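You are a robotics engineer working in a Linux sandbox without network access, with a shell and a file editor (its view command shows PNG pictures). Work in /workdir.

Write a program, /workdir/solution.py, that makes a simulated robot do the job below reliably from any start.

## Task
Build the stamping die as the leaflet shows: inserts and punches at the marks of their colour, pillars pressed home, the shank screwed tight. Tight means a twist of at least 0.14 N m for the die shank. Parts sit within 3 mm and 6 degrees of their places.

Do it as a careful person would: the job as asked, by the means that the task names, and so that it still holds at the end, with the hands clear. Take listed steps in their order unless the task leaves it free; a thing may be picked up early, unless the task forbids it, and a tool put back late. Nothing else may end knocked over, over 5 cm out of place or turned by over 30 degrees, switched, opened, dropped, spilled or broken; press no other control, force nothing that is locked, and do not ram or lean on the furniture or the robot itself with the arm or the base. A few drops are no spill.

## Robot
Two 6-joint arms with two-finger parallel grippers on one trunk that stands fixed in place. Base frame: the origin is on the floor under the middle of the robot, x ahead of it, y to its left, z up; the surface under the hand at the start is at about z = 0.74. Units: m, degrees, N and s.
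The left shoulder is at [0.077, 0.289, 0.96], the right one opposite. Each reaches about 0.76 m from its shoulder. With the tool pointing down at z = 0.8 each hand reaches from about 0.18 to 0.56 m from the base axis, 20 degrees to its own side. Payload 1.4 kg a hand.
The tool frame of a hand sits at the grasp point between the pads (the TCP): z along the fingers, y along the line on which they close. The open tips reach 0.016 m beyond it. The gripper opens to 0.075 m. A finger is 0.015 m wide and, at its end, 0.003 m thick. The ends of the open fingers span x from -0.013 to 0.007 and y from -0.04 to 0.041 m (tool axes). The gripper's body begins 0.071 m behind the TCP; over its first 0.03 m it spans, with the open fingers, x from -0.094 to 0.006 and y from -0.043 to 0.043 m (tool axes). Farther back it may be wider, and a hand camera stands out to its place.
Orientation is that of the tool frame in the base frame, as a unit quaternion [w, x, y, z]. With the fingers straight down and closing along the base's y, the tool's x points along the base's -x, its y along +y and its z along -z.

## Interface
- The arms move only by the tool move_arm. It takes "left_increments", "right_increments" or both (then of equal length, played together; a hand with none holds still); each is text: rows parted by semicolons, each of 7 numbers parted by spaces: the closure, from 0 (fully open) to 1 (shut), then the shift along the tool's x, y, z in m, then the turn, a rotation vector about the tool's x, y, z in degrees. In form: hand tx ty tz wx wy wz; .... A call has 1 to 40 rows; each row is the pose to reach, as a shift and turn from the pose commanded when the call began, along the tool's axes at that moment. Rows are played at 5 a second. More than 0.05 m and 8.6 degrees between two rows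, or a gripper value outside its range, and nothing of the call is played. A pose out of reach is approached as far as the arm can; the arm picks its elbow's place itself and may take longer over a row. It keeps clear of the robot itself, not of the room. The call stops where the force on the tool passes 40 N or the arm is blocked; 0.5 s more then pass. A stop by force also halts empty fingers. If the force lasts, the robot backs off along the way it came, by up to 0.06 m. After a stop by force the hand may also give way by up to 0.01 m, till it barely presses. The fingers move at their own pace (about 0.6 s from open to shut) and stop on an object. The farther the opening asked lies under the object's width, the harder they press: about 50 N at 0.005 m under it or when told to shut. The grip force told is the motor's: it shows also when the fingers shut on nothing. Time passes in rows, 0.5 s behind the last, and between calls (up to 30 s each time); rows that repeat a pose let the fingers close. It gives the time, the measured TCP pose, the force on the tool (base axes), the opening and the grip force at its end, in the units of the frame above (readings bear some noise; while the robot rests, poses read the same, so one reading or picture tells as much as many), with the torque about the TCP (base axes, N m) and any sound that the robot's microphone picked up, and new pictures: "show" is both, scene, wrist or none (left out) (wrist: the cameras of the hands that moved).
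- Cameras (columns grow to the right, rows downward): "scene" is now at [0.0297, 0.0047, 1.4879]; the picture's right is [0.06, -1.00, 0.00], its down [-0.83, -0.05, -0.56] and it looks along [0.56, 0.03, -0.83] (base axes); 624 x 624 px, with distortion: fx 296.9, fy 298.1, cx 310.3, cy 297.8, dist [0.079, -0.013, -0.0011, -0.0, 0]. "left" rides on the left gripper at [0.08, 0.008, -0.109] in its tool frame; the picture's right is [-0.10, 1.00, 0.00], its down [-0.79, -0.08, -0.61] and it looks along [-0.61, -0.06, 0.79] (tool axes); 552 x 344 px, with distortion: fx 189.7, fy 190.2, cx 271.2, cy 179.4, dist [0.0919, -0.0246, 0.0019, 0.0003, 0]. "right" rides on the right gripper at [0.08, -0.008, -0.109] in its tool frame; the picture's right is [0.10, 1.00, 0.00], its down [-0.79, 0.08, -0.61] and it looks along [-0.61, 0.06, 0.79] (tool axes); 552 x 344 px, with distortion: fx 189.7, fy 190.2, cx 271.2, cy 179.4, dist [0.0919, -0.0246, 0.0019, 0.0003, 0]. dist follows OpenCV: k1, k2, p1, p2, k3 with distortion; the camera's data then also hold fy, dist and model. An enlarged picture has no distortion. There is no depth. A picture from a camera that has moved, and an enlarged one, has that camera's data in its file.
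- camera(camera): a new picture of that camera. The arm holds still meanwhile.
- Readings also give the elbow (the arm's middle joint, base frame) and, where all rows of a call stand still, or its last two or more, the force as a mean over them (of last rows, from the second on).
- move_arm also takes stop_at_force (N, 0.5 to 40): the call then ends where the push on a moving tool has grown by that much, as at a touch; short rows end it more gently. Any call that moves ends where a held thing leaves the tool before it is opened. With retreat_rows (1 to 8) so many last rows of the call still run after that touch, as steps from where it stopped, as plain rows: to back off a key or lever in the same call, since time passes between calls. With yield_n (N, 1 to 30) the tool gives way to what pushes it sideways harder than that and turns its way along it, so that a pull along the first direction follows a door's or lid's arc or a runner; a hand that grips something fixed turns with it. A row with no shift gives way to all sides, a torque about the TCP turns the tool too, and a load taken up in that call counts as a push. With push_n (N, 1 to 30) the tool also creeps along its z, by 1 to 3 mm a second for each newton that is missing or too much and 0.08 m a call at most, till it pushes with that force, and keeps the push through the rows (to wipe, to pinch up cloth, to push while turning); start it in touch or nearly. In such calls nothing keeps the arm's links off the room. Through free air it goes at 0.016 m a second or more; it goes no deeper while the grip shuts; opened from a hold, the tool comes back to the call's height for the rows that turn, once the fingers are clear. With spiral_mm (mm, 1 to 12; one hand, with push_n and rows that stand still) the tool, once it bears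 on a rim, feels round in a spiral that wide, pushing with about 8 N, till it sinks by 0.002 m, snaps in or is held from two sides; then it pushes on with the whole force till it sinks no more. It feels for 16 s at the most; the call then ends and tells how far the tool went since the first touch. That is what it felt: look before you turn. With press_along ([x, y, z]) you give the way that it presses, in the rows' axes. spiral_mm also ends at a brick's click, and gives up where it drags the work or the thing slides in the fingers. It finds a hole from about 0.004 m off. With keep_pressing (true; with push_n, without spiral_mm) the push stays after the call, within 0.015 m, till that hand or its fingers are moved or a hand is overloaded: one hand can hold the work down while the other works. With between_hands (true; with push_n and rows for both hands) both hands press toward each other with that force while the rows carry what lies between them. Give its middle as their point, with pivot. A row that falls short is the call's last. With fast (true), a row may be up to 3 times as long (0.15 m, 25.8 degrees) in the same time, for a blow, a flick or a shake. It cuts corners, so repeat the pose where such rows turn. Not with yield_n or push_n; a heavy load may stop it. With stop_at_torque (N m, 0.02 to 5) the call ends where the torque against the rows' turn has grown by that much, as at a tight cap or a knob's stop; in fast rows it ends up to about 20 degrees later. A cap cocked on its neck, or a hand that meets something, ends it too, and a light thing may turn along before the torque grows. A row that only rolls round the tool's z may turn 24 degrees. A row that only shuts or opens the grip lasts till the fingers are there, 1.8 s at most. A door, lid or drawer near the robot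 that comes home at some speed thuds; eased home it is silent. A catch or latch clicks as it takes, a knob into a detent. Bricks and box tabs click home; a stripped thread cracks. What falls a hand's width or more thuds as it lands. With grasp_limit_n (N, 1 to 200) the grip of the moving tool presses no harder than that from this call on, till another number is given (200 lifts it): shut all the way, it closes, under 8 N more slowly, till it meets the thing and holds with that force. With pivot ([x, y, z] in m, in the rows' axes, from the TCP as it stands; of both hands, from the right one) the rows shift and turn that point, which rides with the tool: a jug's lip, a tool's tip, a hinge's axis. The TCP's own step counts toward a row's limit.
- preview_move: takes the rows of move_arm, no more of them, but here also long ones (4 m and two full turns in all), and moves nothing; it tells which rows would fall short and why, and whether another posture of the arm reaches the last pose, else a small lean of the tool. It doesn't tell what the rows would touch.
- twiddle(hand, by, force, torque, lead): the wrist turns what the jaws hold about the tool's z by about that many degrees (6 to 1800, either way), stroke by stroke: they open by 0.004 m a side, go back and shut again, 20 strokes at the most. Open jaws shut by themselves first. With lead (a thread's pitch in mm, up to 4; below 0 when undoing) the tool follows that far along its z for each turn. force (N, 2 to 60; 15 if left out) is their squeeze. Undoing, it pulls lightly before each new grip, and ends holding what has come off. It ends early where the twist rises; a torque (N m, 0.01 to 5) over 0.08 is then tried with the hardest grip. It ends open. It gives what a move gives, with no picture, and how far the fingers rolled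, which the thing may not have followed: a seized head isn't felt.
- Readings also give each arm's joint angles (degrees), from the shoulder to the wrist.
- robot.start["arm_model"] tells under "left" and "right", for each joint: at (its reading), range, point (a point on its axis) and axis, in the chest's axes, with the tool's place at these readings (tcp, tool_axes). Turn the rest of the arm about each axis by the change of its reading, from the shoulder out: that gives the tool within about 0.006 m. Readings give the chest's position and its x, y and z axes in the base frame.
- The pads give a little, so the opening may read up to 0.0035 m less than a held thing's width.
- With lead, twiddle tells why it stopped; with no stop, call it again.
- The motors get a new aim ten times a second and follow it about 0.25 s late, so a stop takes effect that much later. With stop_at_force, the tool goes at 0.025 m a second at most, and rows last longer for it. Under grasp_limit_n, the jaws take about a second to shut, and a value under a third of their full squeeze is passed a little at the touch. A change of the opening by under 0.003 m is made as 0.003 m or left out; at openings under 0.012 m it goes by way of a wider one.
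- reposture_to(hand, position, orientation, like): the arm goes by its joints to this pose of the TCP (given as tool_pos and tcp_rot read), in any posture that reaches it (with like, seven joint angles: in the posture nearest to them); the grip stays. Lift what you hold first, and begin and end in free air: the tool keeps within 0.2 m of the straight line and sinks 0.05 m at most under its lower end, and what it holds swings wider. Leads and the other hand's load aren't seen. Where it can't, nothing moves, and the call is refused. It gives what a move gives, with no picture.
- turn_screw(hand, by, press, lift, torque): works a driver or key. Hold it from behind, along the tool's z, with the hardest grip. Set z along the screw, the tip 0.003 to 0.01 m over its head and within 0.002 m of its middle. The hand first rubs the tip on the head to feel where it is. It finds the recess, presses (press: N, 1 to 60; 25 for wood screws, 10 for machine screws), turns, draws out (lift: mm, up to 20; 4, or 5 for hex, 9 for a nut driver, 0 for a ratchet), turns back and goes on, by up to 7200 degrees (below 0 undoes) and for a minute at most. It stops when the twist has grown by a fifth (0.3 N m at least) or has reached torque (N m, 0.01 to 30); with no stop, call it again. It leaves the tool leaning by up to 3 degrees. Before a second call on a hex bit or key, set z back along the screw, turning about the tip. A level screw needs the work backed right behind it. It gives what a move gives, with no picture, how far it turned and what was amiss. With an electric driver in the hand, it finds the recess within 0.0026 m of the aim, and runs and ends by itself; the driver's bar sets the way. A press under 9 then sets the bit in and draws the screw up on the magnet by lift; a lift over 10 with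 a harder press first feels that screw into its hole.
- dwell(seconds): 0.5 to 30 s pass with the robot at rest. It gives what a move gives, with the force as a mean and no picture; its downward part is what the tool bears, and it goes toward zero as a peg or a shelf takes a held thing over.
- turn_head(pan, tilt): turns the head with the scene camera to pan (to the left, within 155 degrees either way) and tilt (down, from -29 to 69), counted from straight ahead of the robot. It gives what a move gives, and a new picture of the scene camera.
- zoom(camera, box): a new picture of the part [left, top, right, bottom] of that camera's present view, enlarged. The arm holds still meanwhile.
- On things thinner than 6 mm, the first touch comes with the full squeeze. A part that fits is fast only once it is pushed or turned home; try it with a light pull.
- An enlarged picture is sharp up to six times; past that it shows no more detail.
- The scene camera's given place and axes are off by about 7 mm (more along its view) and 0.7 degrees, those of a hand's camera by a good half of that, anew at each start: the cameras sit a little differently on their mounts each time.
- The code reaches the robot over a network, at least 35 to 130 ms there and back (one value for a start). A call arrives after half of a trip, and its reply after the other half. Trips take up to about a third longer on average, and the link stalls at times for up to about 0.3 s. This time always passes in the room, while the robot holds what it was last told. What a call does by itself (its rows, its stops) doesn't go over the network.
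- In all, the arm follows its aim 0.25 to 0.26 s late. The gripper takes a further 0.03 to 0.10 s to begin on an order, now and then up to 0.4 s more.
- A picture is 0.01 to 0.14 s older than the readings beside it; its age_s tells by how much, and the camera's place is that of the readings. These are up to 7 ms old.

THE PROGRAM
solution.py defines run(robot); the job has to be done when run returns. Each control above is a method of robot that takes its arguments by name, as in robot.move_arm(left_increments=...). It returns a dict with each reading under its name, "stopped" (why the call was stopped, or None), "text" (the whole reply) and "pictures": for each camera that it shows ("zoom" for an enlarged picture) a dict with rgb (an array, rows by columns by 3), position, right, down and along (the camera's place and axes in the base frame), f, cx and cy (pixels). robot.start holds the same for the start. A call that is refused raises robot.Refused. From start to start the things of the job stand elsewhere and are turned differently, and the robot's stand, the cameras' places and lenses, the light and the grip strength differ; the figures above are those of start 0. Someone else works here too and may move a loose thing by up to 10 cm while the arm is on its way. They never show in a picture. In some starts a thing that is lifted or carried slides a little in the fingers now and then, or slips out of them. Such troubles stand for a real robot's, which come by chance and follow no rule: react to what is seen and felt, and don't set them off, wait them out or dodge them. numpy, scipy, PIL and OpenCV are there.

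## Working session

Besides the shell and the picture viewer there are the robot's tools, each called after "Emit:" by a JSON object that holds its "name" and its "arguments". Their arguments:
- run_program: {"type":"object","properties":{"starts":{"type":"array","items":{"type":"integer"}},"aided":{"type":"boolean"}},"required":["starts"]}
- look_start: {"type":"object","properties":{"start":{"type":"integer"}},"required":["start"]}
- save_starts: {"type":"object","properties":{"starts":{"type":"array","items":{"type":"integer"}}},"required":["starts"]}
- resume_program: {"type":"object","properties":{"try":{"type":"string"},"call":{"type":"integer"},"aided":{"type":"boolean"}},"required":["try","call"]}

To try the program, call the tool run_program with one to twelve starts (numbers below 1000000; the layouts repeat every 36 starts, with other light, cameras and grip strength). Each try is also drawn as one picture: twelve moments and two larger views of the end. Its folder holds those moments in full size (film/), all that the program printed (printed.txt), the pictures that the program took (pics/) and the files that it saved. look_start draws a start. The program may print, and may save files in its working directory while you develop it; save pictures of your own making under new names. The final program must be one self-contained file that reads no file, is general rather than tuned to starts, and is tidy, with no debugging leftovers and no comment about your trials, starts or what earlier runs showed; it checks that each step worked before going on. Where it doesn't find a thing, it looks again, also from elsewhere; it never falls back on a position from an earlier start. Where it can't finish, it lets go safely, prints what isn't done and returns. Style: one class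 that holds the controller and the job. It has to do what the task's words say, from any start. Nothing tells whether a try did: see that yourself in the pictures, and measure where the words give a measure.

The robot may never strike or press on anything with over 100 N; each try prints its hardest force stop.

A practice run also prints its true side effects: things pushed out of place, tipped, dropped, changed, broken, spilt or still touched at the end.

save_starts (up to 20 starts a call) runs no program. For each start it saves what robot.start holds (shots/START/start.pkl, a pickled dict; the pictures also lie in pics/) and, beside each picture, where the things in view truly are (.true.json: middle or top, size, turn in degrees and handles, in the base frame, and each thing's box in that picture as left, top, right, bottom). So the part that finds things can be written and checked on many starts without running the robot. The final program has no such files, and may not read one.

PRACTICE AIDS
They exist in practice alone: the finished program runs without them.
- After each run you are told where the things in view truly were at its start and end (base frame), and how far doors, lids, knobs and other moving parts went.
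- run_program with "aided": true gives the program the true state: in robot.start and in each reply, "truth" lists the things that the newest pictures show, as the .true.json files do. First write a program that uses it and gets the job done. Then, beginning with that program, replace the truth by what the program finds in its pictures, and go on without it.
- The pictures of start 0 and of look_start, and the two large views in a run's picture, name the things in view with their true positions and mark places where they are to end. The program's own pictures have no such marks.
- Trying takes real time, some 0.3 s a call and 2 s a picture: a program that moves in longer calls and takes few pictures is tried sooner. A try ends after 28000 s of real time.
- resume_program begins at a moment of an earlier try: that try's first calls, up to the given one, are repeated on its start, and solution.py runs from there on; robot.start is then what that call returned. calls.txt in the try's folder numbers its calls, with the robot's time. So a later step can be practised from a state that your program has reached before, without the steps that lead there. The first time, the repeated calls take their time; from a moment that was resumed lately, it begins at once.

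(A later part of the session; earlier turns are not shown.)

```bash
cd /workdir; cat src/e_look.py
```

```text
    # ---- looking

    def camera(self, name, source):
        """The true pose of a camera, from its given pose or from the joints of its arm."""
        return source @ self.scene_error if name == "scene" else self.tool(name, source) @ self.arms[name].eye

    def look(self, camera, points, margin=0):
        """An enlarged view that takes in the points and a margin round them."""
        lens = self.lenses[camera]
        local = carry(inv(self.camera(camera, self.scene_pose if camera == "scene" else self.joints(camera))), points)
        local = np.vstack([local + [margin, margin, 0], local - [margin, margin, 0]])
        flat = local[:, :2] / np.maximum(local[:, 2:], 20)
        bend = 1 + lens["dist"][0] * np.minimum((flat**2).sum(1, keepdims=True), 1.5)
        size = np.array(lens["rgb"].shape[1::-1])
        pixels = np.clip(lens["f"] * flat * bend + [lens["cx"], lens["cy"]], 0, size)
        half = size / 2 * np.clip((np.ptp(pixels, axis=0) / size).max() * 1.1, 1 / 6, 1)
        middle = np.clip((pixels.min(0) + pixels.max(0)) / 2, half, size - half)
        box = [int(value) for value in np.r_[middle - half, middle + half].round()]
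        picture = self.robot.zoom(camera=camera, box=box)["pictures"]["zoom"]
        if camera == "scene":
            source = camera_pose(picture)
            own = [(PALM, self.tool(hand)) for hand in self.arms]
        else:
            source = inverse(camera, camera_pose(picture) @ inv(self.arms[camera].mount))
            tool = self.tool(camera, source)
            own = [(fingers(self.width(camera)), tool), (Record(solids=PALM.solids[:1]), tool)]
        rgb = np.uint8(np.minimum(picture["rgb"] * self.gains[camera] + 0.5, 255))
        return make_view(rgb, self.camera(camera, source), picture["f"], (picture["cx"], picture["cy"]),
                         camera=camera, source=source, own=own + [CROSSBAR])

    def panorama(self):
        """One sharp view of the bench, pieced together from enlarged scene pictures."""
        tiles = [self.look("scene", outline(560, 470, 0, TABLE, (460, y))) for y in (-340, 120, 580)]
        whole = Record(**vars(tiles[1]))
        whole.focal, whole.centre = 850.0, np.zeros(2)
        border = project(whole, outline(640, 1420, 0, TABLE, (480, 120)))
        whole.centre = -border.min(0)
        size = tuple(int(value) for value in np.ptp(border, axis=0))
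        rgb = np.zeros((*size[::-1], 3), np.uint8)
        for tile in tiles[::2] + tiles[1:2]:
            zoom = whole.focal / tile.focal
            warp = np.c_[zoom * np.eye(2), whole.centre - zoom * tile.centre]
            cv2.warpAffine(tile.rgb, warp, size, rgb, cv2.INTER_LINEAR, cv2.BORDER_TRANSPARENT)
        return make_view(rgb, whole.pose, whole.focal, whole.centre, camera="scene", source=whole.source, own=whole.own)

    def identify(self, view, part, low, high, spread):
        """The best match for a part on the table between two corners; after trouble it may also have fallen over."""
        others = self.obstacles(part) + view.own
        maps = masked_maps(view, others)
        if part.traces:  # it may have rolled to the mat's rim
            maps[0] = np.maximum(maps[0], 0.7 * (1 - maps[main_colour(part.name)]) * (main_colour(part.name) != GREY))
        if view is self.scene:
            maps[ANY] = np.maximum(maps[ANY], view.news) * (view.news >= 0)
        guesses = [] if part.pose is None else [(part.kind, part.pose)]
        for kind in part.kinds() if self.failures or part.kind in FALLS else [part.kind]:
            found = search([(view, maps)], kind, low, high)
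            guesses += [(kind, pose) for score, pose in found[:4] if score > max(0.85 * found[0][0], 0.5)]
        if part is self.shoe:  # its ends look much alike
            guesses += [(kind, pose @ at(yaw=180)) for kind, pose in guesses]
            if part.pose is not None:
                guesses = [(kind, pose) for kind, pose in guesses if pose[:3, 0] @ part.pose[:3, 0] > 0]
        fits = [match(view, maps, kind, pose, others, spread) for kind, pose in guesses]
        good = [fit for fit in fits if fit.merit > 1.15 and self.plausible(view, part, fit)]
        if part.pose is not None and part.kind in (*FALLS, *RACKED) and fits[0].support > 0.38:
            good.append(fits[0])  # seen from low down, a lying part may have no table behind it
        return max(good, key=lambda fit: fit.merit, default=None)

    def plausible(self, view, part, fit):
        """Whether a match is neither a fixture of the bench, nor inside another thing, nor one that proved wrong."""
        pose = grounded(fit.pose, view)
        if fit.kind in FALLS and self.clutter and read_bench(self.clutter[main_colour(fit.kind)], pose[:3, 3]):
            return False
        if view.camera == "scene" and any(norm(place - pose[:2, 3]) < 12 for place in part.traces[1:]):
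            return False
        if part.traces and part.pose is None:
            if self.novelty(fit.kind, pose) <= -0.6 or not in_sight(view.pose, cloud_of(fit.kind, pose, 7)):
                return False
        return not part.traces or self.gap(part, fit.kind, pose) > -3

    def gap(self, part, kind, pose):
        """How far the part, lying so, would be from the other things; negative if it would be in one."""
        return clearance(cloud_of(kind, pose, 5), self.obstacles(part))

    def spot(self, view, part, reach, spread=RESTING):
        """The match for a part near where it is thought to be, turned as little as its symmetry allows."""
        fit = self.identify(view, part, part.pose[:2, 3] - reach, part.pose[:2, 3] + reach, spread)
        if fit:
            turn = max(at(yaw=HANDLING[fit.kind].turns), key=lambda turn: (fit.pose @ turn)[:3, 0] @ part.pose[:3, 0])
            axes = np.kron(np.eye(2), turn[:3, :3])
            fit.pose, fit.information = fit.pose @ turn, axes.T @ fit.information @ axes
        return fit

    def locate(self, view, parts, low=BENCH[0], high=BENCH[1]):
        """Searches the view for those of the parts whose place is unknown, the clearest matches first."""
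        for least in (1.35, 0):
            for part in parts:
                if part.pose is None:
                    fit = self.identify(view, part, low, high, SCENE_SPREAD)
                    if fit and fit.merit > least:
                        part.kind, part.pose = fit.kind, grounded(fit.pose, view)

    def viewpoint(self, hand, point, bearing, tilt, distance):
        """A tool pose from which the hand's camera looks at the point."""
        pose = pointing(bearing_of(point - SHOULDERS[hand]) + bearing, tilt)
        return at(*(point - carry(pose @ self.arms[hand].eye, [distance * unit(np.array([0, -0.35, 1]))])[0])) @ pose

    def visit(self, hand, point, wanted):
        """Brings the hand's camera as near as it can to the wanted bearing, tilt and distance from the point."""
        options = np.array(list(itertools.product(range(-90, 91, 15), range(-40, 41, 10), range(190, 400, 30))))
        points, obstacles = self.hand_skin(hand), self.obstacles()
        for option in options[np.argsort(norm((options - wanted) / [30, 15, 50], axis=1))]:
            pose = self.viewpoint(hand, point, *option)
            joints = self.joints_for(hand, pose)
            if (slack(joints) > 5 and in_sight(pose @ self.arms[hand].eye, point + outline(24, 24, 12))
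                    and self.room(hand, joints, points, obstacles, TABLE + 40) > 22):
                self.travel(hand, pose)
                return True
        return False

    # ---- learning the errors of arms and cameras

    def learn_eye(self, hand):
        """Finds the hand's camera relative to the fingers that it sees."""
        arm, bodies = self.arms[hand], [(fingers(self.width(hand)), self.tool(hand))]
        view = self.look(hand, carry(self.tool(hand), outline(40, 110, 0, 0)))
        fit = align(view, bodies, [], view.pose, (4, 4, 4, 0.4, 0.4, 0.4))
        if fit.support > 0.5:
            arm.eye = inv(self.tool(hand)) @ inv(fit.move) @ self.tool(hand) @ arm.eye
        return fit.support > 0.5

    def note(self, view, part, fit):
        """Keeps a match, if there is one, as a sighting for the calibration."""
        if fit is None:
            return
        covariance = inv(fit.information + 1e-3 * np.eye(6)) + np.diag(np.square([0.7, 0.7, 0.7, 0.2, 0.2, 0.2]))
        self.sightings.append(Record(camera=view.camera, source=view.source, part=self.parts.index(part),
                                     seen=inv(view.pose) @ fit.pose, weight=np.linalg.cholesky(inv(covariance)).T))

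    def misfit(self, sighting):
        """How far a sighting is from the part's pose, in units of its uncertainty."""
        seen = self.camera(sighting.camera, sighting.source) @ sighting.seen
        return sighting.weight @ vector_of(inv(seen) @ self.parts[sighting.part].pose)

    def adjust(self):
        """Fits the errors of joints, tools and scene camera, and the sighted parts' places, to all sightings."""
        sighted = sorted({sighting.part for sighting in self.sightings})
        spread = np.r_[ARM_SPREAD, ARM_SPREAD, 5, 5, 8, 0.6, 0.6, 0.6]
        places = {index: self.parts[index].pose for index in sighted}

        def misfits(values):
            for (hand, arm), (base, joints, tip) in zip(self.arms.items(), values[:36].reshape(2, 3, 6)):
                arm.base = at(*SHOULDERS[hand]) @ motion(base + BASE_LEAN) @ at(*-SHOULDERS[hand])
                arm.offsets, arm.tip = joints, motion(tip)
            self.scene_error = motion(values[36:42])
            for index, (x, y, yaw) in zip(sighted, values[42:].reshape(-1, 3)):
                self.parts[index].pose = places[index] @ at(x, y, yaw=yaw)
            return np.concatenate([values[:42] / spread, *map(self.misfit, self.sightings)])

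        misfits(least_squares(misfits, np.zeros(42 + 3 * len(sighted)), loss="soft_l1", f_scale=2, ftol=1e-4).x)

    def sight_landmarks(self, hand, overview):
        """Looks with a hand at the shoe from three sides, and at a far and a near thing to its own side."""
        self.use(hand)
        shoulder, plan = SHOULDERS[hand][:2], [(self.shoe, 0, 0), (self.shoe, -60, 10), (self.shoe, 60, -10)]
        loose = [part for part in self.known() if part.kind in LOOSE]
        for place, tilt in ((shoulder + (480, 0), 25), (shoulder * (1, 1.5) + (250, 0), 0)):
            part = min(loose, key=lambda part: norm(part.pose[:2, 3] - place) - 3 * HANDLING[part.kind].width)
            self.note(overview, part, self.spot(overview, part, 15, SCENE_SPREAD))
            plan.append((part, 0, tilt))
        knows_eye = False
        for part, bearing, tilt in plan:
            seen = any(sighting.camera == hand for sighting in self.sightings)
            if self.visit(hand, part.pose[:3, 3], (bearing, tilt, 220 if seen else 280)):
                knows_eye = knows_eye or self.learn_eye(hand)
                view = self.look(hand, corners_of([body(part)]), 20 if seen else 45)
                reach, spread = (20, (4, 4, 5, 1, 1, 3)) if seen else (60, (6, 6, 12, 3, 3, 4))
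                self.note(view, part, self.spot(view, part, reach, spread))
                self.adjust()
        if not knows_eye:
            raise Trouble(f"the {hand} fingers are not seen")

    def weed_sightings(self):
        """Forgets the sightings of things that have been moved meanwhile, and then those that do not fit the rest."""
        self.use(None)
        view = self.panorama()
        for first in [sighting for sighting in self.sightings if sighting.camera == "scene"]:
            pose = view.pose @ first.seen
            fit = match(view, view.colours, self.parts[first.part].kind, pose, view.own, SCENE_SPREAD)
            if fit.merit < 1 or norm((grounded(fit.pose, view) - grounded(pose, view))[:3, 3]) > 2.5:
                self.sightings = [sighting for sighting in self.sightings if sighting.part != first.part]
        self.adjust()
        self.sightings = [sighting for sighting in self.sightings if norm(self.misfit(sighting)) < 6]
        self.adjust()

    def calibrate(self, overview):
        """Learns the errors of both arms and of the scene camera from what they all see."""
        self.note(overview, self.shoe, self.spot(overview, self.shoe, 15, SCENE_SPREAD))
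        for hand in self.arms:
            self.sight_landmarks(hand, overview)
        self.weed_sightings()
        if any(sum(sighting.camera == hand for sighting in self.sightings) < 3 for hand in self.arms):
            raise Trouble("the arms could not be calibrated")

    # ---- taking stock

    def read_rack(self, view):
        """Tells which part stands at which place of the rack; the parts also fix the rack's pose along its length."""
        kinds, racks = ("pillar", *RACKED), self.rack.pose @ at(np.arange(-60.0, 61, 3))
        slots = at(np.array(RACK_PLACES, float), z=np.array([[RACKED[kind]] for kind in kinds]))
        scores = np.stack([likeness(view, view.colours, SHAPES[kind], racks[:, None] @ row)
                           for kind, row in zip(kinds, slots)], 1)
        choices = [linear_sum_assignment(table, maximize=True) for table in scores]
        best = np.argmax([table[choice].sum() for table, choice in zip(scores, choices)])
        rack, slots = racks[best], slots[choices[best]]
        bodies = [(SHAPES["rack"], rack)] + [(SHAPES[kind], rack @ slot) for kind, slot in zip(kinds, slots)]
        self.rack.pose = grounded(align(view, bodies, view.own, rack, (3, 3, 5, 0.7, 0.7, 1)).move @ rack, view)
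        self.parts += [Part(kind, self.rack.pose @ slot, "racked") for kind, slot in zip(kinds, slots)]

    def read_marks(self, view):
        """Tells the station of each colour from the marks on the shoe."""
        patches = carry(self.shoe.pose @ at(np.array(STATIONS, float), MARK_ROW, 24), outline(8, 3, 0))
        shares = [read_maps(view.colours, COLOURS.index(colour), project(view, patches)).mean(1) for colour in MARKS]
        rows, columns = linear_sum_assignment(shares, maximize=True)
        self.stations = {MARKS[row]: STATIONS[column] for row, column in zip(rows, columns)}
        return np.array(shares)[rows, columns].min()

    def map_mat(self, view):
        """Maps the colours of things that are none of the job's, and how far each place is from the mat's edge."""
        axes = [np.arange(low, high, GRID) for low, high in zip(*BENCH)]
        pixels = project(view, np.stack(np.meshgrid(*axes, [TABLE], indexing="ij"), -1)[:, :, 0])
        strange = (view.colours > 0.5) & ~cover(view, self.obstacles() + view.own, 10)
        self.clutter = [cv2.dilate(np.uint8(read_maps(strange, colour, pixels) & inside(view, pixels)), None)
                        for colour in range(len(COLOURS))]
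        movable = cover(view, [body(part) for part in self.known() if part.state == "loose"], 10)
        mat = read_maps(((view.colours[0] > 0.5) | movable)[None], 0, pixels) & inside(view, pixels)
        mat = cv2.medianBlur(mat.astype(np.uint8), 3)
        _, regions, sizes, _ = cv2.connectedComponentsWithStats(mat, connectivity=4)
        mat = np.pad(regions[1:-1, 1:-1] == 1 + sizes[1:, cv2.CC_STAT_AREA].argmax(), 1)
        self.mat = GRID * cv2.distanceTransform(mat.astype(np.uint8), cv2.DIST_L2, 3)

    def inland(self, points):
        return read_bench(self.mat, points).min(-1)

    def seek(self, parts):
        """Looks for missing parts with the hands' cameras, first where the scene camera cannot see."""
        behind = self.shoe.pose[:2, 3] + (110, 0)
        for place in [(175, y) for y in range(-480, 760, 200)] + [behind + (0, y) for y in (-90, 90)]:
            if all(part.pose is not None for part in parts):
                break
            hand = "left" if place[1] > 0 else "right"
            self.use(hand)
            if self.visit(hand, np.r_[place, TABLE], (0, 0, 280)):
                view = self.look(hand, outline(200, 320, 0, TABLE, place))
                self.locate(view, parts, np.subtract(place, (70, 130)), np.add(place, (70, 130)))

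    def take_stock(self, view):
        """Finds anew the loose things that the view does not show where they were."""
        loose = [part for part in self.parts if part.state in ("loose", "propped") and part is not self.shoe]
        for part in loose:
            doubtful = part.pose is not None and not part.just_seen
            if doubtful and (part.state == "propped" or not self.confirm(view, part)):
                part.lose(part.pose)
            part.just_seen = False
        self.compare(view)
        self.locate(view, loose)

    def compare(self, view):
        """Maps where the scene is as it was before a part was lost (-1), and where it differs unexplained (1)."""
        now = Record(smooth=view.smooth, things=[(part.kind, part.pose) for part in self.known()])
        if not any(part.traces for part in self.parts if part.state != "fitted"):
            self.before = now

        def only(first, second):
            return [(SHAPES[kind], pose) for kind, pose in first.things if not any(
                kind == other and np.abs((pose - place) * [40, 40, 40, 1]).max() < 4 for other, place in second.things)]

        difference = np.abs(view.smooth - cv2.resize(self.before.smooth, view.rgb.shape[1::-1])).max(2)
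        changed = cv2.medianBlur(np.uint8(difference > 0.17 * np.median(view.smooth[..., 1])), 5)
        changed = cv2.morphologyEx(changed, cv2.MORPH_CLOSE, np.ones((7, 7), np.uint8))
        explained = cover(view, only(self.before, now), 13) | cover(view, only(now, self.before) + view.own, 4)
        view.news = np.where(explained, 0, 2 * np.float32(changed) - 1)
        self.scene = view

    def confirm(self, view, part):
        """Whether the view bears out a part's pose, or at least cannot tell."""
        others = self.obstacles(part) + view.own
        if hidden(corners_of([body(part)]), view.pose[:3, 3], others, 0).mean() > 0.15:
            return True
        fit = match(view, masked_maps(view, others), part.kind, part.pose, others, SCENE_SPREAD)
        part.pose = grounded(fit.pose, view)
        return fit.merit > 1.2

    def check_ground(self, hand, point):
        """Makes sure that nothing unknown stands round the point of the bench that the hand goes down to."""
        disc = [(x, y, TABLE + 12) for x, y in itertools.product(range(-60, 61, 4), repeat=2) if np.hypot(x, y) < 60]
        ground = point * [1, 1, 0] + disc
        view = self.look(hand, ground)
        known = cover(view, self.obstacles() + view.own, int(8 * view.focal / norm(point - view.pose[:3, 3])))
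        pixels = project(view, ground)
        odd = read_maps(((view.colours[0] < 0.5) & ~known)[None], 0, pixels) & inside(view, pixels)
        if np.sum(odd & (self.inland(ground[:, None]) > 30)) > 8:
            raise Trouble("something new is in the way")

    def survey(self):
        """Finds everything on the bench, and calibrates on the way."""
        self.sightings = []
        self.adjust()
        self.turn_head(self.random.uniform(-4, 4) * self.failures)
        self.calibrate(self.overlook())
        view = self.overlook()
        if self.read_marks(view) < 0.5:
            raise Trouble("the marks on the shoe cannot be read")
        self.map_mat(view)
        self.seek(self.parts)
        self.compare(view)

    def overlook(self):
        """Finds all that the scene camera shows, from scratch."""
        self.use(None)
        view = self.panorama()
        self.parts = [part for part in self.parts if part.state != "racked"]
        for part in self.parts:
            part.pose = None
        self.locate(view, self.parts)
        if self.shoe.pose is None or self.rack.pose is None:
            raise Trouble("the shoe or the rack is not to be seen")
        self.read_rack(view)
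        return view

    def turn_head(self, pan):
        self.reading = self.robot.turn_head(pan=pan, tilt=55)
        self.scene_pose = camera_pose(self.reading["pictures"]["scene"])

    # ---- finding a part that fell

    def novelty(self, kind, pose):
        """How far the changes in the scene speak for (1) or against (-1) a part that lies so."""
        view, cloud = self.scene, cloud_of(kind, pose, 7)
        pixels = project(view, cloud)
        shown = inside(view, pixels) & ~hidden(cloud, view.pose[:3, 3], self.obstacles(), -1)
        return read_maps(view.news[None], 0, pixels)[shown].sum() / max(shown.sum(), 0.4 * len(cloud))

    def leads(self, part):
        """The places at which to look for a lost part: the largest changes in the scene, and its traces."""
        view, places = self.scene, []
        new = cv2.morphologyEx(np.uint8(view.news > 0), cv2.MORPH_OPEN, np.ones((7, 7), np.uint8))
        _, _, sizes, middles = cv2.connectedComponentsWithStats(new)
        rays = np.c_[(middles - view.centre) / view.focal, np.ones(len(middles))] @ view.pose[:3, :3].T
        blobs = (view.pose[:3, 3] + rays * (TABLE + 25 - view.pose[2, 3]) / rays[:, 2:])[:, :2]
        areas = sizes[:, cv2.CC_STAT_AREA] * (norm(blobs - part.traces[0], axis=1) < 700)
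        largest = [blobs[index] for index in 1 + np.argsort(-areas[1:])[:2] if areas[index] > 150]
        for place in largest[:1] + part.traces[:1] + largest[1:] + part.traces[-1:]:
            if all(norm(place - other) > 50 for other in places):
                places.append(place)
        return places

    def heights(self, places, radius):
        """How high the known things stand within a radius of each place."""
        cloud = np.vstack([cloud_of(part.kind, part.pose, 10) for part in self.known() if part.name != "leaflet"])
        return np.array([cloud[norm(cloud[:, :2] - place[:2], axis=1) < radius, 2].max(initial=TABLE)
                         for place in places])

    def rests(self, places, part):
        """The places at each height at which the part could lie on the things there, or stick in them."""
        size = np.ptp(corners_of([(SHAPES[part.name], at())]), axis=0).max()
        under, beside = (self.heights(places, radius)[:, None] for radius in (7, size / 2 + 7))
        levels = np.arange(TABLE, beside.max() + 6, 6)
        sunk = HANDLING[part.name].rise - HOVER + 3
        rows, columns = np.nonzero((levels > under - sunk) & (levels < beside + 6))
        return np.c_[places[rows, :2], levels[columns]]

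    def circle(self, hand, place):
        """Views of a place from three sides, with the camera's pose corrected by the die if that is near."""
        self.use(hand)
        self.set_opening(hand, OPEN)
        point, views = np.r_[place, min(self.heights(place[None], 40)[0], TABLE + 70) + 15], []
        for bearing in np.array([-60, 0, 60]) + self.random.uniform(-20, 20):
            if self.visit(hand, point, (bearing, 0, 280)):
                views.append(self.look(hand, outline(260, 260, 0, point[2], place)))
        for view in views if norm(place - self.shoe.pose[:2, 3]) < 150 else []:
            fit = align(view, [body(part) for part in self.assembly()], view.own, self.shoe.pose @ at(z=40), DIE_SPREAD)
            if fit.support > 0.4:
                view.pose = inv(fit.move) @ view.pose
        return views

    def sight(self, view, part):
        """The view with maps of its colours and edges in which the known things say little for the part."""
        colour, maps = main_colour(part.name), view.colours.copy()
        for other in sorted(self.known(), key=lambda other: other.pose[2, 3]):
            mask = cover(view, [body(other)])
            maps[colour, mask] = view.colours[colour, mask] * (0.5 if colour in (main_colour(other.kind), ANY) else 1)
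        maps[0] = np.maximum(maps[0], 1 - maps[colour])
        maps[:, cover(view, view.own)] = 0.4
        novel = np.ones(maps.shape[1:], np.float32)
        if view is self.scene:
            novel = 0.7 + 0.3 * view.news - 0.4 * (view.news < 0)
            maps[0], maps[1:] = 1, novel
        for pixel in project(view, visible_edges(view, self.obstacles(), view.own)[:, :3]):
            cv2.circle(novel, pixel.round().astype(int), 2, 0.25, -1)
        view.soft = np.stack([2 * cv2.GaussianBlur(layer * novel, (0, 0), 2.0) for layer in view.edges])
        return view, maps

    def verify(self, sights, part, kind, pose, spread):
        """Aligns a part, lying so, with several views at once, and rates it by those that show it."""
        known = self.obstacles()
        for leeway in np.outer((1, 0.4), spread):
            fits = [match(view, maps, kind, pose, known + view.own, leeway) for view, maps in sights]
            weights = [fit.information * fit.support + 1e-3 * np.eye(6) for fit in fits]
            pose = pose @ motion(np.linalg.solve(sum(weights), sum(
                weight @ vector_of(inv(pose) @ fit.pose) for weight, fit in zip(weights, fits))))
        cloud = cloud_of(kind, pose, 7)
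        shown = [np.mean(inside(view, project(view, cloud)) & ~hidden(cloud, view.pose[:3, 3], known + view.own, -1))
                 for view, _ in sights]
        merit = np.average([fit.merit for fit in fits] + [0.9], weights=[*np.maximum(np.subtract(shown, 0.2), 0), 0.35])
        merit += 0.3 * self.novelty(kind, pose) - 0.04 * np.log1p(slant(pose) / 5)
        merit -= 0.05 * sum(norm(place - pose[:2, 3]) < 12 for place in part.traces[1:])
        flat = kind in part.kinds() and abs(pose[2, 3] - TABLE) < 8 and slant(pose) < 8
        if flat and self.gap(part, kind, levelled(pose)) > -2:
            return Record(kind=kind, pose=levelled(pose), state="loose", merit=merit + 0.08)
        return Record(kind=kind, pose=pose, state="propped", merit=merit)

    def fallen_fits(self, views, part, place):
        """Matches for a part near a place: flat on the table, or on other things, leaning or sticking in them."""
        sights = [self.sight(view, part) for view in views]
        for view in views:
            fit = self.identify(view, part, place - 130, place + 130, RESTING)
            if fit:
                yield self.verify(sights, part, fit.kind, grounded(fit.pose, view), RESTING)
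        wider = sights + [self.sight(self.scene, part)]
        for kind in dict.fromkeys([part.name] + part.kinds()) if views else []:
            for _, pose in search(wider, kind, place - 90, place + 90, lambda places: self.rests(places, part))[:4]:
                yield self.verify(sights, part, kind, pose, (3, 3, 3, 6, 6, 6))

    def find_fallen(self, part):
        """Follows the leads to a lost part until it is seen clearly; gives the best match, or None."""
        fits = []
        for place in self.leads(part):
            fits += self.fallen_fits(self.circle(self.nearest_hand(at(*place)), place), part, place)
            if any(fit.merit > 1.45 for fit in fits):
                break
        return max((fit for fit in fits if fit.merit > 1.15), key=lambda fit: fit.merit, default=None)
```

```bash
cd /workdir; cat src/f_handle.py
```

```text
    # ---- planning grips

    def handiest(self, hand, stops, opening, obstacles, needed, push=0.0):
        """Of several series of tool poses the easiest that keeps clear: its cost and its index."""
        joints = self.joints_for(hand, stops)
        costs = strain(joints).max(1)
        costs += min(self.failures, 2) * self.random.random(len(stops))  # a new try goes another way
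        points, best = self.hand_skin(hand, opening), (np.inf, None)
        for index in np.argsort(costs):
            if costs[index] >= best[0]:
                break
            room = self.room(hand, joints[index], points, obstacles, TABLE - 12, push)
            if room > needed:
                best = min(best, (costs[index] + max(1 - room / (4 * needed), 0), index), key=lambda option: option[0])
        return best

    def plan(self, part, source=None, target=None, stances=None):
        """The easiest way to take a part from where it is, or from a source, and to fit it at a target; else None."""
        how, fitting, obstacles, plans = HANDLING[part.kind], HANDLING[part.name], self.obstacles(part), []
        source = part.pose if source is None else source
        push = 0 if how.short else PRESS[2] if part.name == "pillar" else 1.5 * fitting.push
        if target is not None:
            stances = stances or [(tilt, skew) for tilt in how.tilts for skew in how.skews if skew != 90]
            target = target @ at(yaw=fitting.turns) @ inv(SHAPES[part.kind].rest)
            target = at(z=np.linspace(how.short, fitting.rise, 3)) @ target[:, None]
        for hand, (tilt, skew) in itertools.product(self.arms, stances or itertools.product(ANY_TILT, how.skews)):
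            poses = grips(part.kind, tilt, skew)
            if carry(poses[0], PALM_SKIN)[:, 2].min() < 2.5:
                continue
            takes = (source @ poses)[:, None]
            takes = np.concatenate([at(z=part.draw()) @ takes, backed(takes, np.linspace(0, APPROACH, 3))], 1)
            leaves = takes if target is None else target @ poses[0]
            least = [strain(self.joints_for(hand, stops)).max(1).min() for stops in (takes, leaves)]
            plans.append(Record(hand=hand, takes=takes, leaves=leaves, poses=poses, twist=at(), cost=(tilt / 35) ** 2,
                                bound=least[0] if target is None else sum(least)))
        best = None
        for plan in sorted(plans, key=lambda plan: plan.cost + plan.bound):
            if plan.cost + plan.bound >= (best.cost if best else np.inf):
                break
            cost, leave = 0, 0
            if target is not None:
                cost, leave = self.handiest(plan.hand, plan.leaves, how.width, obstacles, 0.5, push)
            for margin in (9, 5):
                plan.opening = min(how.width + 2 * margin, OPEN)
                more, take = self.handiest(plan.hand, plan.takes, plan.opening, obstacles, 2.5)
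                if take is not None:
                    break
            plan.cost += cost + more + (9 - margin) / 4
            if plan.cost < (best.cost if best else np.inf):
                best, plan.grip = plan, plan.poses[take]
                plan.turn = at(yaw=fitting.turns[leave] - how.turns[take])
        return best

    # ---- taking hold

    def find_closely(self, hand, part):
        """Corrects the part's pose with the hand's camera, and makes sure that it is about where it was."""
        view = self.look(hand, corners_of([body(part)]), 18)
        kind, pose = part.kind, part.pose
        if part.state == "loose":
            fit = self.spot(view, part, 22)
        else:
            fit = align(view, [body(part)], self.obstacles(part) + view.own, pose @ at(z=HANDLING[kind].height),
                        (3.5, 3.5, 1.5, 0.5, 0.5, 1))
            fit = Record(kind=kind, pose=fit.move @ pose) if fit.support > 0.35 else None
        if fit:
            part.kind, part.pose = fit.kind, fit.pose
        elif part is not self.shoe and (part.state == "loose" or self.failures > 1):
            part.lose(pose)
        part.just_seen = bool(fit)
        if not fit or fit.kind != kind or np.abs(vector_of(inv(pose) @ fit.pose)).max() > 10:
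            raise Trouble(f"the {part.name} is not where it was")

    def approach(self, hand, part, grip, opening):
        """Looks at the part closely and brings the hand, so far open, above a pose given in the part's frame."""
        arm, above = self.arms[hand], backed(part.pose @ grip, APPROACH)
        self.use(hand)
        arm.opening = OPEN
        direct = (in_sight(above @ arm.eye, corners_of([body(part)]))
                  and self.room(hand, self.joints_for(hand, above), self.hand_skin(hand), self.obstacles()) > 4)
        if direct:
            self.travel(hand, above)
        elif not self.visit(hand, part.pose[:3, 3], (0, 0, 190)):
            raise Trouble(f"there is no view of the {part.name}")
        self.find_closely(hand, part)
        if part.state == "loose" and not self.failures:
            self.check_ground(hand, part.pose[:3, 3])
        arm.opening = opening
        if not direct:
            self.travel(hand, backed(part.pose @ grip, APPROACH))

    def settle(self, hand, goal, within, point=(0, 0, 0)):
        """Repeats a move until a point of the tool is about that near its goal, asking a little less each time."""
        for leeway in (1, 1.2, 1.5, 2, 2.5):
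            if norm(self.miss(hand, goal, point) * [1, 1, 0.5]) < within * leeway:
                break
            self.glide(hand, goal)

    def holds(self, hand):
        return -5.5 < self.width(hand) - self.arms[hand].span < 3

    def clasp(self, hand, part):
        """Shuts the fingers and makes sure that they have the part."""
        self.arms[hand].span = HANDLING[part.kind].width
        self.set_opening(hand, 0)
        if part.state == "propped" and self.width(hand) > 7:  # it may lie otherwise than it seemed to
            self.arms[hand].span = self.width(hand) + 1
        if not self.holds(hand):
            raise Trouble(f"the fingers missed the {part.name}")

    def grasp(self, part, plan):
        """Closes the fingers on the part."""
        hand, arm, how = plan.hand, self.arms[plan.hand], HANDLING[part.kind]
        self.approach(hand, part, plan.twist @ plan.grip, plan.opening + abs(heading(plan.twist)) * 0.7)
        part.pose = part.pose @ plan.twist
        goal = part.pose @ plan.grip
        self.glide(hand, backed(goal, how.depth + 6), 10)
        part.just_seen = False
        self.glide(hand, goal, 6)
        self.settle(hand, goal, 1.3)
        off = vector_of(inv(goal) @ self.tool(hand)) * [1, 0, 1, 0, 1, 0]
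        if norm(off[:3]) > 5:
            raise Trouble(f"the fingers do not get down to the {part.name}")
        self.clasp(hand, part)
        if part.state == "racked":
            part.home = part.pose
        arm.held, arm.grip, arm.snags = part, inv(plan.grip @ motion(off)), 0
        part.traces, self.heard = [], ""

    def lift(self, hand):
        """Draws the held part straight up until it is free."""
        part = self.arms[hand].held
        self.glide(hand, at(z=part.draw()) @ self.tool(hand), 6, HANDLING[part.kind].weight * UP)

    def see_grip(self, hand, view, jarred=False):
        """Measures how the held part sits between the fingers; it may have slid down, or turned if it was jarred."""
        arm, tool = self.arms[hand], self.tool(hand, view.source)
        spread, fits = (2, 0.7, 2, 0.5, 5 if jarred else 1.5, 0.5), []
        for drop in np.arange(0, max(HANDLING[arm.held.kind].depth - 6, 13), 6):
            pose = at(z=-drop) @ tool @ arm.grip
            fit = align(view, [(SHAPES[arm.held.kind], pose)], view.own, tool @ at(z=10), spread)
            fits.append((fit.support - (drop > 0) * 0.06, fit.move @ pose))
        support, pose = max(fits, key=lambda fit: fit[0])
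        if support < 0.35:
            raise Trouble(f"the {arm.held.name} is not seen in the fingers")
        arm.grip = inv(tool) @ pose

    def release(self, hand, rise):
        """Lets go of the part where it is and draws the hand up."""
        arm = self.arms[hand]
        self.lean(hand, np.zeros(3))
        part, pose = arm.held, self.tool(hand)
        part.pose, arm.held = pose @ arm.grip, None
        self.set_opening(hand, arm.span + SLACK)
        self.glide(hand, at(z=rise) @ pose, 9)

    def lean(self, hand, force):
        """Changes the force on what the tool touches, staying where it is."""
        rows = int(norm(force - self.arms[hand].force) / 3) + 1
        self.follow(hand, np.tile(self.joints(hand), (rows, 1)), force, False)

    # ---- moving things about the bench

    def free_places(self, hand, part, reserved):
        """For one spot after another, those handy for the hand first, the poses where the part stands clear of all."""
        spots = np.stack(np.meshgrid(*[np.arange(low, high, 20) for low, high in zip(*BENCH)]), -1).reshape(-1, 2)
        costs = np.abs(norm(spots - SHOULDERS[hand][:2], axis=1) - 400) + 0.25 * norm(spots - part.pose[:2, 3], axis=1)
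        costs += 30 * min(self.failures, 3) * self.random.random(len(spots))
        points, obstacles = skin(SHAPES[part.kind], 10), self.obstacles(part) + list(reserved)
        for spot in spots[np.argsort(costs)[:1200]]:
            poses = at(*spot, TABLE, yaw=np.arange(0, 360, 30))
            poses = poses[self.inland(carry(poses, points)) > 20]
            poses = [pose for pose in poses if clearance(carry(pose, points), obstacles, 35) >= 28]
            if poses:
                yield np.array(poses)

    def landing(self, hand, reserved=(), suits=lambda pose: True):
        """A free place that suits, at which the hand can stand the part that it holds."""
        arm = self.arms[hand]
        for places in itertools.islice(self.free_places(hand, arm.held, reserved), 150):
            for lean in HANDLING[arm.held.kind].leans:
                poses = places @ inv(arm.grip @ at(pitch=lean) if lean else arm.grip)
                stops = at(z=[0, 25]) @ poses[:, None]
                easy = np.flatnonzero(strain(self.joints_for(hand, stops)).max(1) < 2.5)
                while len(easy):
                    _, best = self.handiest(hand, stops[easy], arm.span, self.obstacles(), 1.0)
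                    if best is None:
                        break
                    if suits(places[easy[best]]):
                        return poses[easy[best]]
                    easy = np.delete(easy, best)
        raise Trouble(f"there is no place to set the {arm.held.name} down")

    def shoves(self, part):
        """Ways to move a part with a fingertip: a plate towed by an end hole, anything else pushed from behind.

        Each has the tip's place in the part's frame, its direction, and the part's poses on the way, a STRIDE apart.
        """
        lengths = STRIDE * np.arange(1, 20)
        if part.kind in PLATES:
            for end, bearing in itertools.product((0, 180), range(-100, 101, 20)):
                hole = at(yaw=end) @ at(POSTS[1])
                towed = [part.pose @ hole]
                way = at(yaw=heading(towed[0]) + bearing)[:3, 0]
                for length in lengths:
                    drawbar = TRAIL * towed[-1][:3, 0] + STRIDE * way
                    towed.append(at(*(towed[0][:3, 3] + length * way), yaw=bearing_of(drawbar)))
                yield hole[:3, 3] + (HANDLING[part.kind].height - 4) * UP, way, np.array(towed[1:]) @ at(POSTS[0])
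            return
        shape = SHAPES[part.kind], at()
        middle = (corners_of([shape]).min(0) + corners_of([shape]).max(0)) / 2
        for back in at(yaw=np.arange(0, 360, 30))[:, :3, 0]:
            tip = next(tip for tip in middle + np.arange(0, 200, 2)[:, None] * back if clearance(tip, [shape]) > 10)
            way = unit(-part.pose[:3, :3] @ back * [1, 1, 0])
            yield np.r_[tip[:2], 4], way, at(*((lengths[:, None] - 6) * way).T) @ part.pose

    def plan_shove(self, hand, part):
        """The shortest shove to where the part can be gripped: the tool in its frame, the shift, and where it ends."""
        points, obstacles, options = skin(SHAPES[part.kind], 10), self.obstacles(part), []
        shore, gap = min(self.inland(carry(part.pose, points)), 10), min(self.gap(part, part.kind, part.pose) - 1, 5)
        for tip, way, poses in self.shoves(part):
            clear = itertools.takewhile(lambda cloud: clearance(cloud, obstacles) > gap and self.inland(cloud) >= shore,
                                        carry(poses, points))
            options += [(count, tip, way, poses) for count in range(3, len(list(clear)) + 1, 2)]
        yaws, tilts = np.array(list(itertools.product(range(0, 360, 15), range(-10, 56, 5)))).T
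        for count, tip, way, poses in sorted(options, key=lambda option: option[0]):
            if self.plan(part, poses[count - 1]) and self.plan(part, poses[count - 3]):
                hooks, shift = at(*tip) @ pointing(yaws, tilts) @ at(1.5, 0, -FINGER[0, 0]), count * STRIDE * way
                starts = part.pose @ hooks
                stops = np.stack([starts, backed(starts, APPROACH), at(*shift / 2) @ starts, at(*shift) @ starts], 1)
                _, best = self.handiest(hand, stops, 0, obstacles, 2.5, 4)
                if best is not None:
                    return hooks[best], shift, poses[count - 1]
        part.lose(part.pose)
        raise Trouble(f"the {part.name} cannot be reached")

    def shove(self, part):
        """Moves a part that no hand can grip where it lies, with the shut fingertips."""
        hand = self.nearest_hand(part.pose)
        hook, shift, end = self.plan_shove(hand, part)
        self.approach(hand, part, hook, 0)
        push = 3.0 * (part.kind in PLATES)
        for hop in HOPS[:5]:
            goal = part.pose @ at(*np.multiply(hop, 1.5)) @ hook
            self.glide(hand, at(z=12) @ goal, force=np.zeros(3))
            self.settle(hand, at(z=12) @ goal, 1.0)
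            part.just_seen = False
            self.glide(hand, goal, 4, -0.7 * push * UP, False)
            if self.miss(hand, goal)[2] < 3:
                break
        self.lean(hand, push * (unit(shift) - UP))
        self.glide(hand, at(*shift) @ goal, 5, free=False)
        self.lean(hand, np.zeros(3))
        self.glide(hand, at(z=30) @ self.tool(hand), 5)
        part.traces = []
        part.lose(end)
        self.review()
        if part.pose is None:
            self.hunt(part)

    def twists(self, part):
        """Turns, the least first, that the closing fingers can give a part: about its upright axis, or toward level."""
        points, obstacles, how = skin(SHAPES[part.kind], 10), self.obstacles(part), HANDLING[part.kind]
        yield at()
        if part.state == "propped":
            pinch, level = at(z=how.height - how.depth / 2), vector_of(inv(part.pose) @ upright(part.pose))
            yield from pinch @ motion(np.outer((0.5, 1), level)) @ inv(pinch)
        for yaw in (15, -15, 30, -30, 50, -50)[:6 if part.name == "guide" else 4 * ("insert" in part.name)]:
            if clearance(carry(part.pose @ at(yaw=np.linspace(0, yaw, 5)), points), obstacles) > 2:
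                yield at(yaw=yaw)

    def plan_pickup(self, part):
        """Any way to pick the part up, or None."""
        for twist in [] if part.pose is None else self.twists(part):
            plan = self.plan(part, part.pose @ twist)
            if plan:
                plan.twist = twist
                return plan
        return None

    def pick_up(self, part):
        """Lifts a part with any grip, after a shove if need be; gives the hand."""
        plan = self.plan_pickup(part)
        if plan is None:
            self.shove(part)
            plan = self.plan_pickup(part)
        if plan is None:
            raise Trouble(f"the {part.name} cannot be reached")
        self.grasp(part, plan)
        self.lift(plan.hand)
        return plan.hand

    def take(self, part, **purpose):
        """Lifts a part with a grip that serves the purpose, after moving it to where there is one; gives the plan."""
        plan = self.plan(part, **purpose)
        if plan is None and part.state != "racked":
            self.set_down(self.pick_up(part), suits=lambda pose: all(
                self.plan(part, pose @ at(yaw=yaw), **purpose) for yaw in (-5, 5)))
            plan = self.plan(part, **purpose)
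        if plan is None:
            raise Trouble(f"there is no way to take the {part.name}")
        self.grasp(part, plan)
        self.lift(plan.hand)
        return plan

    def put_away(self, hand):
        """Returns the held part to the rack, or puts it on a free place of the bench."""
        arm = self.arms[hand]
        part, best = arm.held, None
        self.withdraw(hand)
        if part.kind in RACKED:
            self.see_grip(hand, self.look(hand, corners_of([self.held_body(hand)]), 30), True)
            goals = part.home @ at(yaw=HANDLING[part.kind].turns) @ inv(arm.grip)
            _, best = self.handiest(hand, at(z=[0, DRAW]) @ goals[:, None], arm.span, self.obstacles(), 0.5)
        if best is None:
            self.set_down(hand)
            return
        self.travel(hand, at(z=DRAW) @ goals[best])
        goal = self.enter(hand, goals[best], RACK_TOP - RACKED[part.kind])
        if goal is None:
            raise Trouble(f"the {part.name} does not go back into the rack")
        self.glide(hand, goal, 5, free=False)
        self.release(hand, DRAW)
        part.pose, part.state = part.home, "racked"

    def set_down(self, hand, reserved=(), suits=lambda pose: True):
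        """Stands the held part on a free place of the bench that suits, and lets go."""
        arm = self.arms[hand]
        part, goal = arm.held, self.landing(hand, reserved, suits)
        self.travel(hand, at(z=25) @ goal)
        self.glide(hand, at(z=-3) @ goal, 5, -UP, False)
        self.release(hand, max(corners_of([(SHAPES[part.kind], goal @ arm.grip)])[:, 2].max() - goal[2, 3] + 25, 25))
        part.pose, part.state = levelled(part.pose), "loose"

    def let_go(self, hand):
        """As a last resort, lowers the held part over free ground until it rests on something, and lets go."""
        arm = self.arms[hand]
        part = arm.held
        self.withdraw(hand)
        with suppress(Trouble):
            self.travel(hand, at(z=25) @ self.landing(hand))
        pose = self.tool(hand)
        gap = carry(pose, self.hand_skin(hand, arm.span))[:, 2].min() - TABLE - 3
        path = self.line(hand, pose, at(z=-gap) @ pose, 5)
        for joints in itertools.takewhile(lambda joints: slack(joints) > 0, path):
            self.follow(hand, joints[None], free=False)
            if self.miss(hand, self.tool(hand, joints))[2] > 6:
                break
        self.release(hand, 25)
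        part.lose(part.pose)

    def turn_over(self, part):
        """Gives a fallen part a quarter turn and stands it on the bench."""
        after, rest = FALLS[part.kind].after, SHAPES[part.kind].rest
        plan = self.take(part, stances=RIGHTING)
        arm = self.arms[plan.hand]
        arm.grip = arm.grip @ inv(plan.turn) @ rest @ inv(SHAPES[after].rest)
        part.kind = after
        self.set_down(plan.hand)

    def shoe_way(self):
        """Where both hands reach the shoe well, with the ground swept on the way and what stands on it."""
        start = self.shoe.pose
        spots = np.vstack([start[:2, 3], list(itertools.product(range(260, 420, 10), range(-130, 130, 10)))])
        left, right = (norm(spots - shoulder[:2], axis=1) for shoulder in SHOULDERS.values())
        excesses = (right - 415) / 15, (left - 440) / 30, (295 - spots[:, 0]) / 20
        costs = sum(np.maximum(excess, 0) ** 2 for excess in excesses)
        costs += norm(spots - start[:2, 3], axis=1) / 150 + 0.5 * (np.arange(len(spots)) > 0)
        foot = carry(start, outline(196, 92, 0))
        others = {part: cloud_of(part.kind, part.pose, 10) for part in self.known() if part is not self.shoe}
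        best = Record(cost=np.inf)
        for index in np.argsort(costs):
            if costs[index] >= best.cost:
                break
            target = at(*(spots[index] - start[:2, 3])) @ start
            end = carry(target, outline(196, 92, 0))
            swept = solid(np.vstack([ring + z * UP for ring in (foot, end) for z in (0, 150)])), at()
            berth = block(196, 92, 0, 0, 150), target
            blocking = [part for part, cloud in others.items() if clearance(cloud, [swept], 14) < 14
                        or clearance(cloud, [berth], 60) < (22 if part.state == "loose" else 55)]
            cost = costs[index] + 1.2 * len(blocking)
            if cost < best.cost and all(part.state == "loose" for part in blocking) and self.inland(end) > 5:
                best = Record(cost=cost, target=target, blocking=blocking, swept=swept)
        if best.cost == np.inf:
            raise Trouble("there is no room for the shoe within reach")
        return best

    def slide_shoe(self, way):
        """Clears the way, grips the shoe by the ridge between its slots and drags it."""
        for part in way.blocking:
            self.set_down(self.pick_up(part), [way.swept])
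        plan, shift = self.plan(self.shoe, target=way.target), (way.target - self.shoe.pose)[:3, 3]
        if plan is None:
            raise Trouble("the shoe is out of reach")
        hand, plan.opening = plan.hand, 2 * SLOTS[1] - 3.5
        self.grasp(self.shoe, plan)
        start, drag = self.tool(hand), 5 * unit(shift) + 6 * UP
        self.lean(hand, drag)
        self.glide(hand, at(*shift) @ start, 7, free=False)
        self.release(hand, 40)

    def bring_shoe(self):
        """Slides the shoe, which is too heavy to lift, until it stands where both hands reach it."""
        for near_enough in (8, 20, 20, 30):
            self.retrieve()
            way = self.shoe_way()
            if norm((way.target - self.shoe.pose)[:3, 3]) < near_enough:
                break
            self.slide_shoe(way)
            self.review()
```

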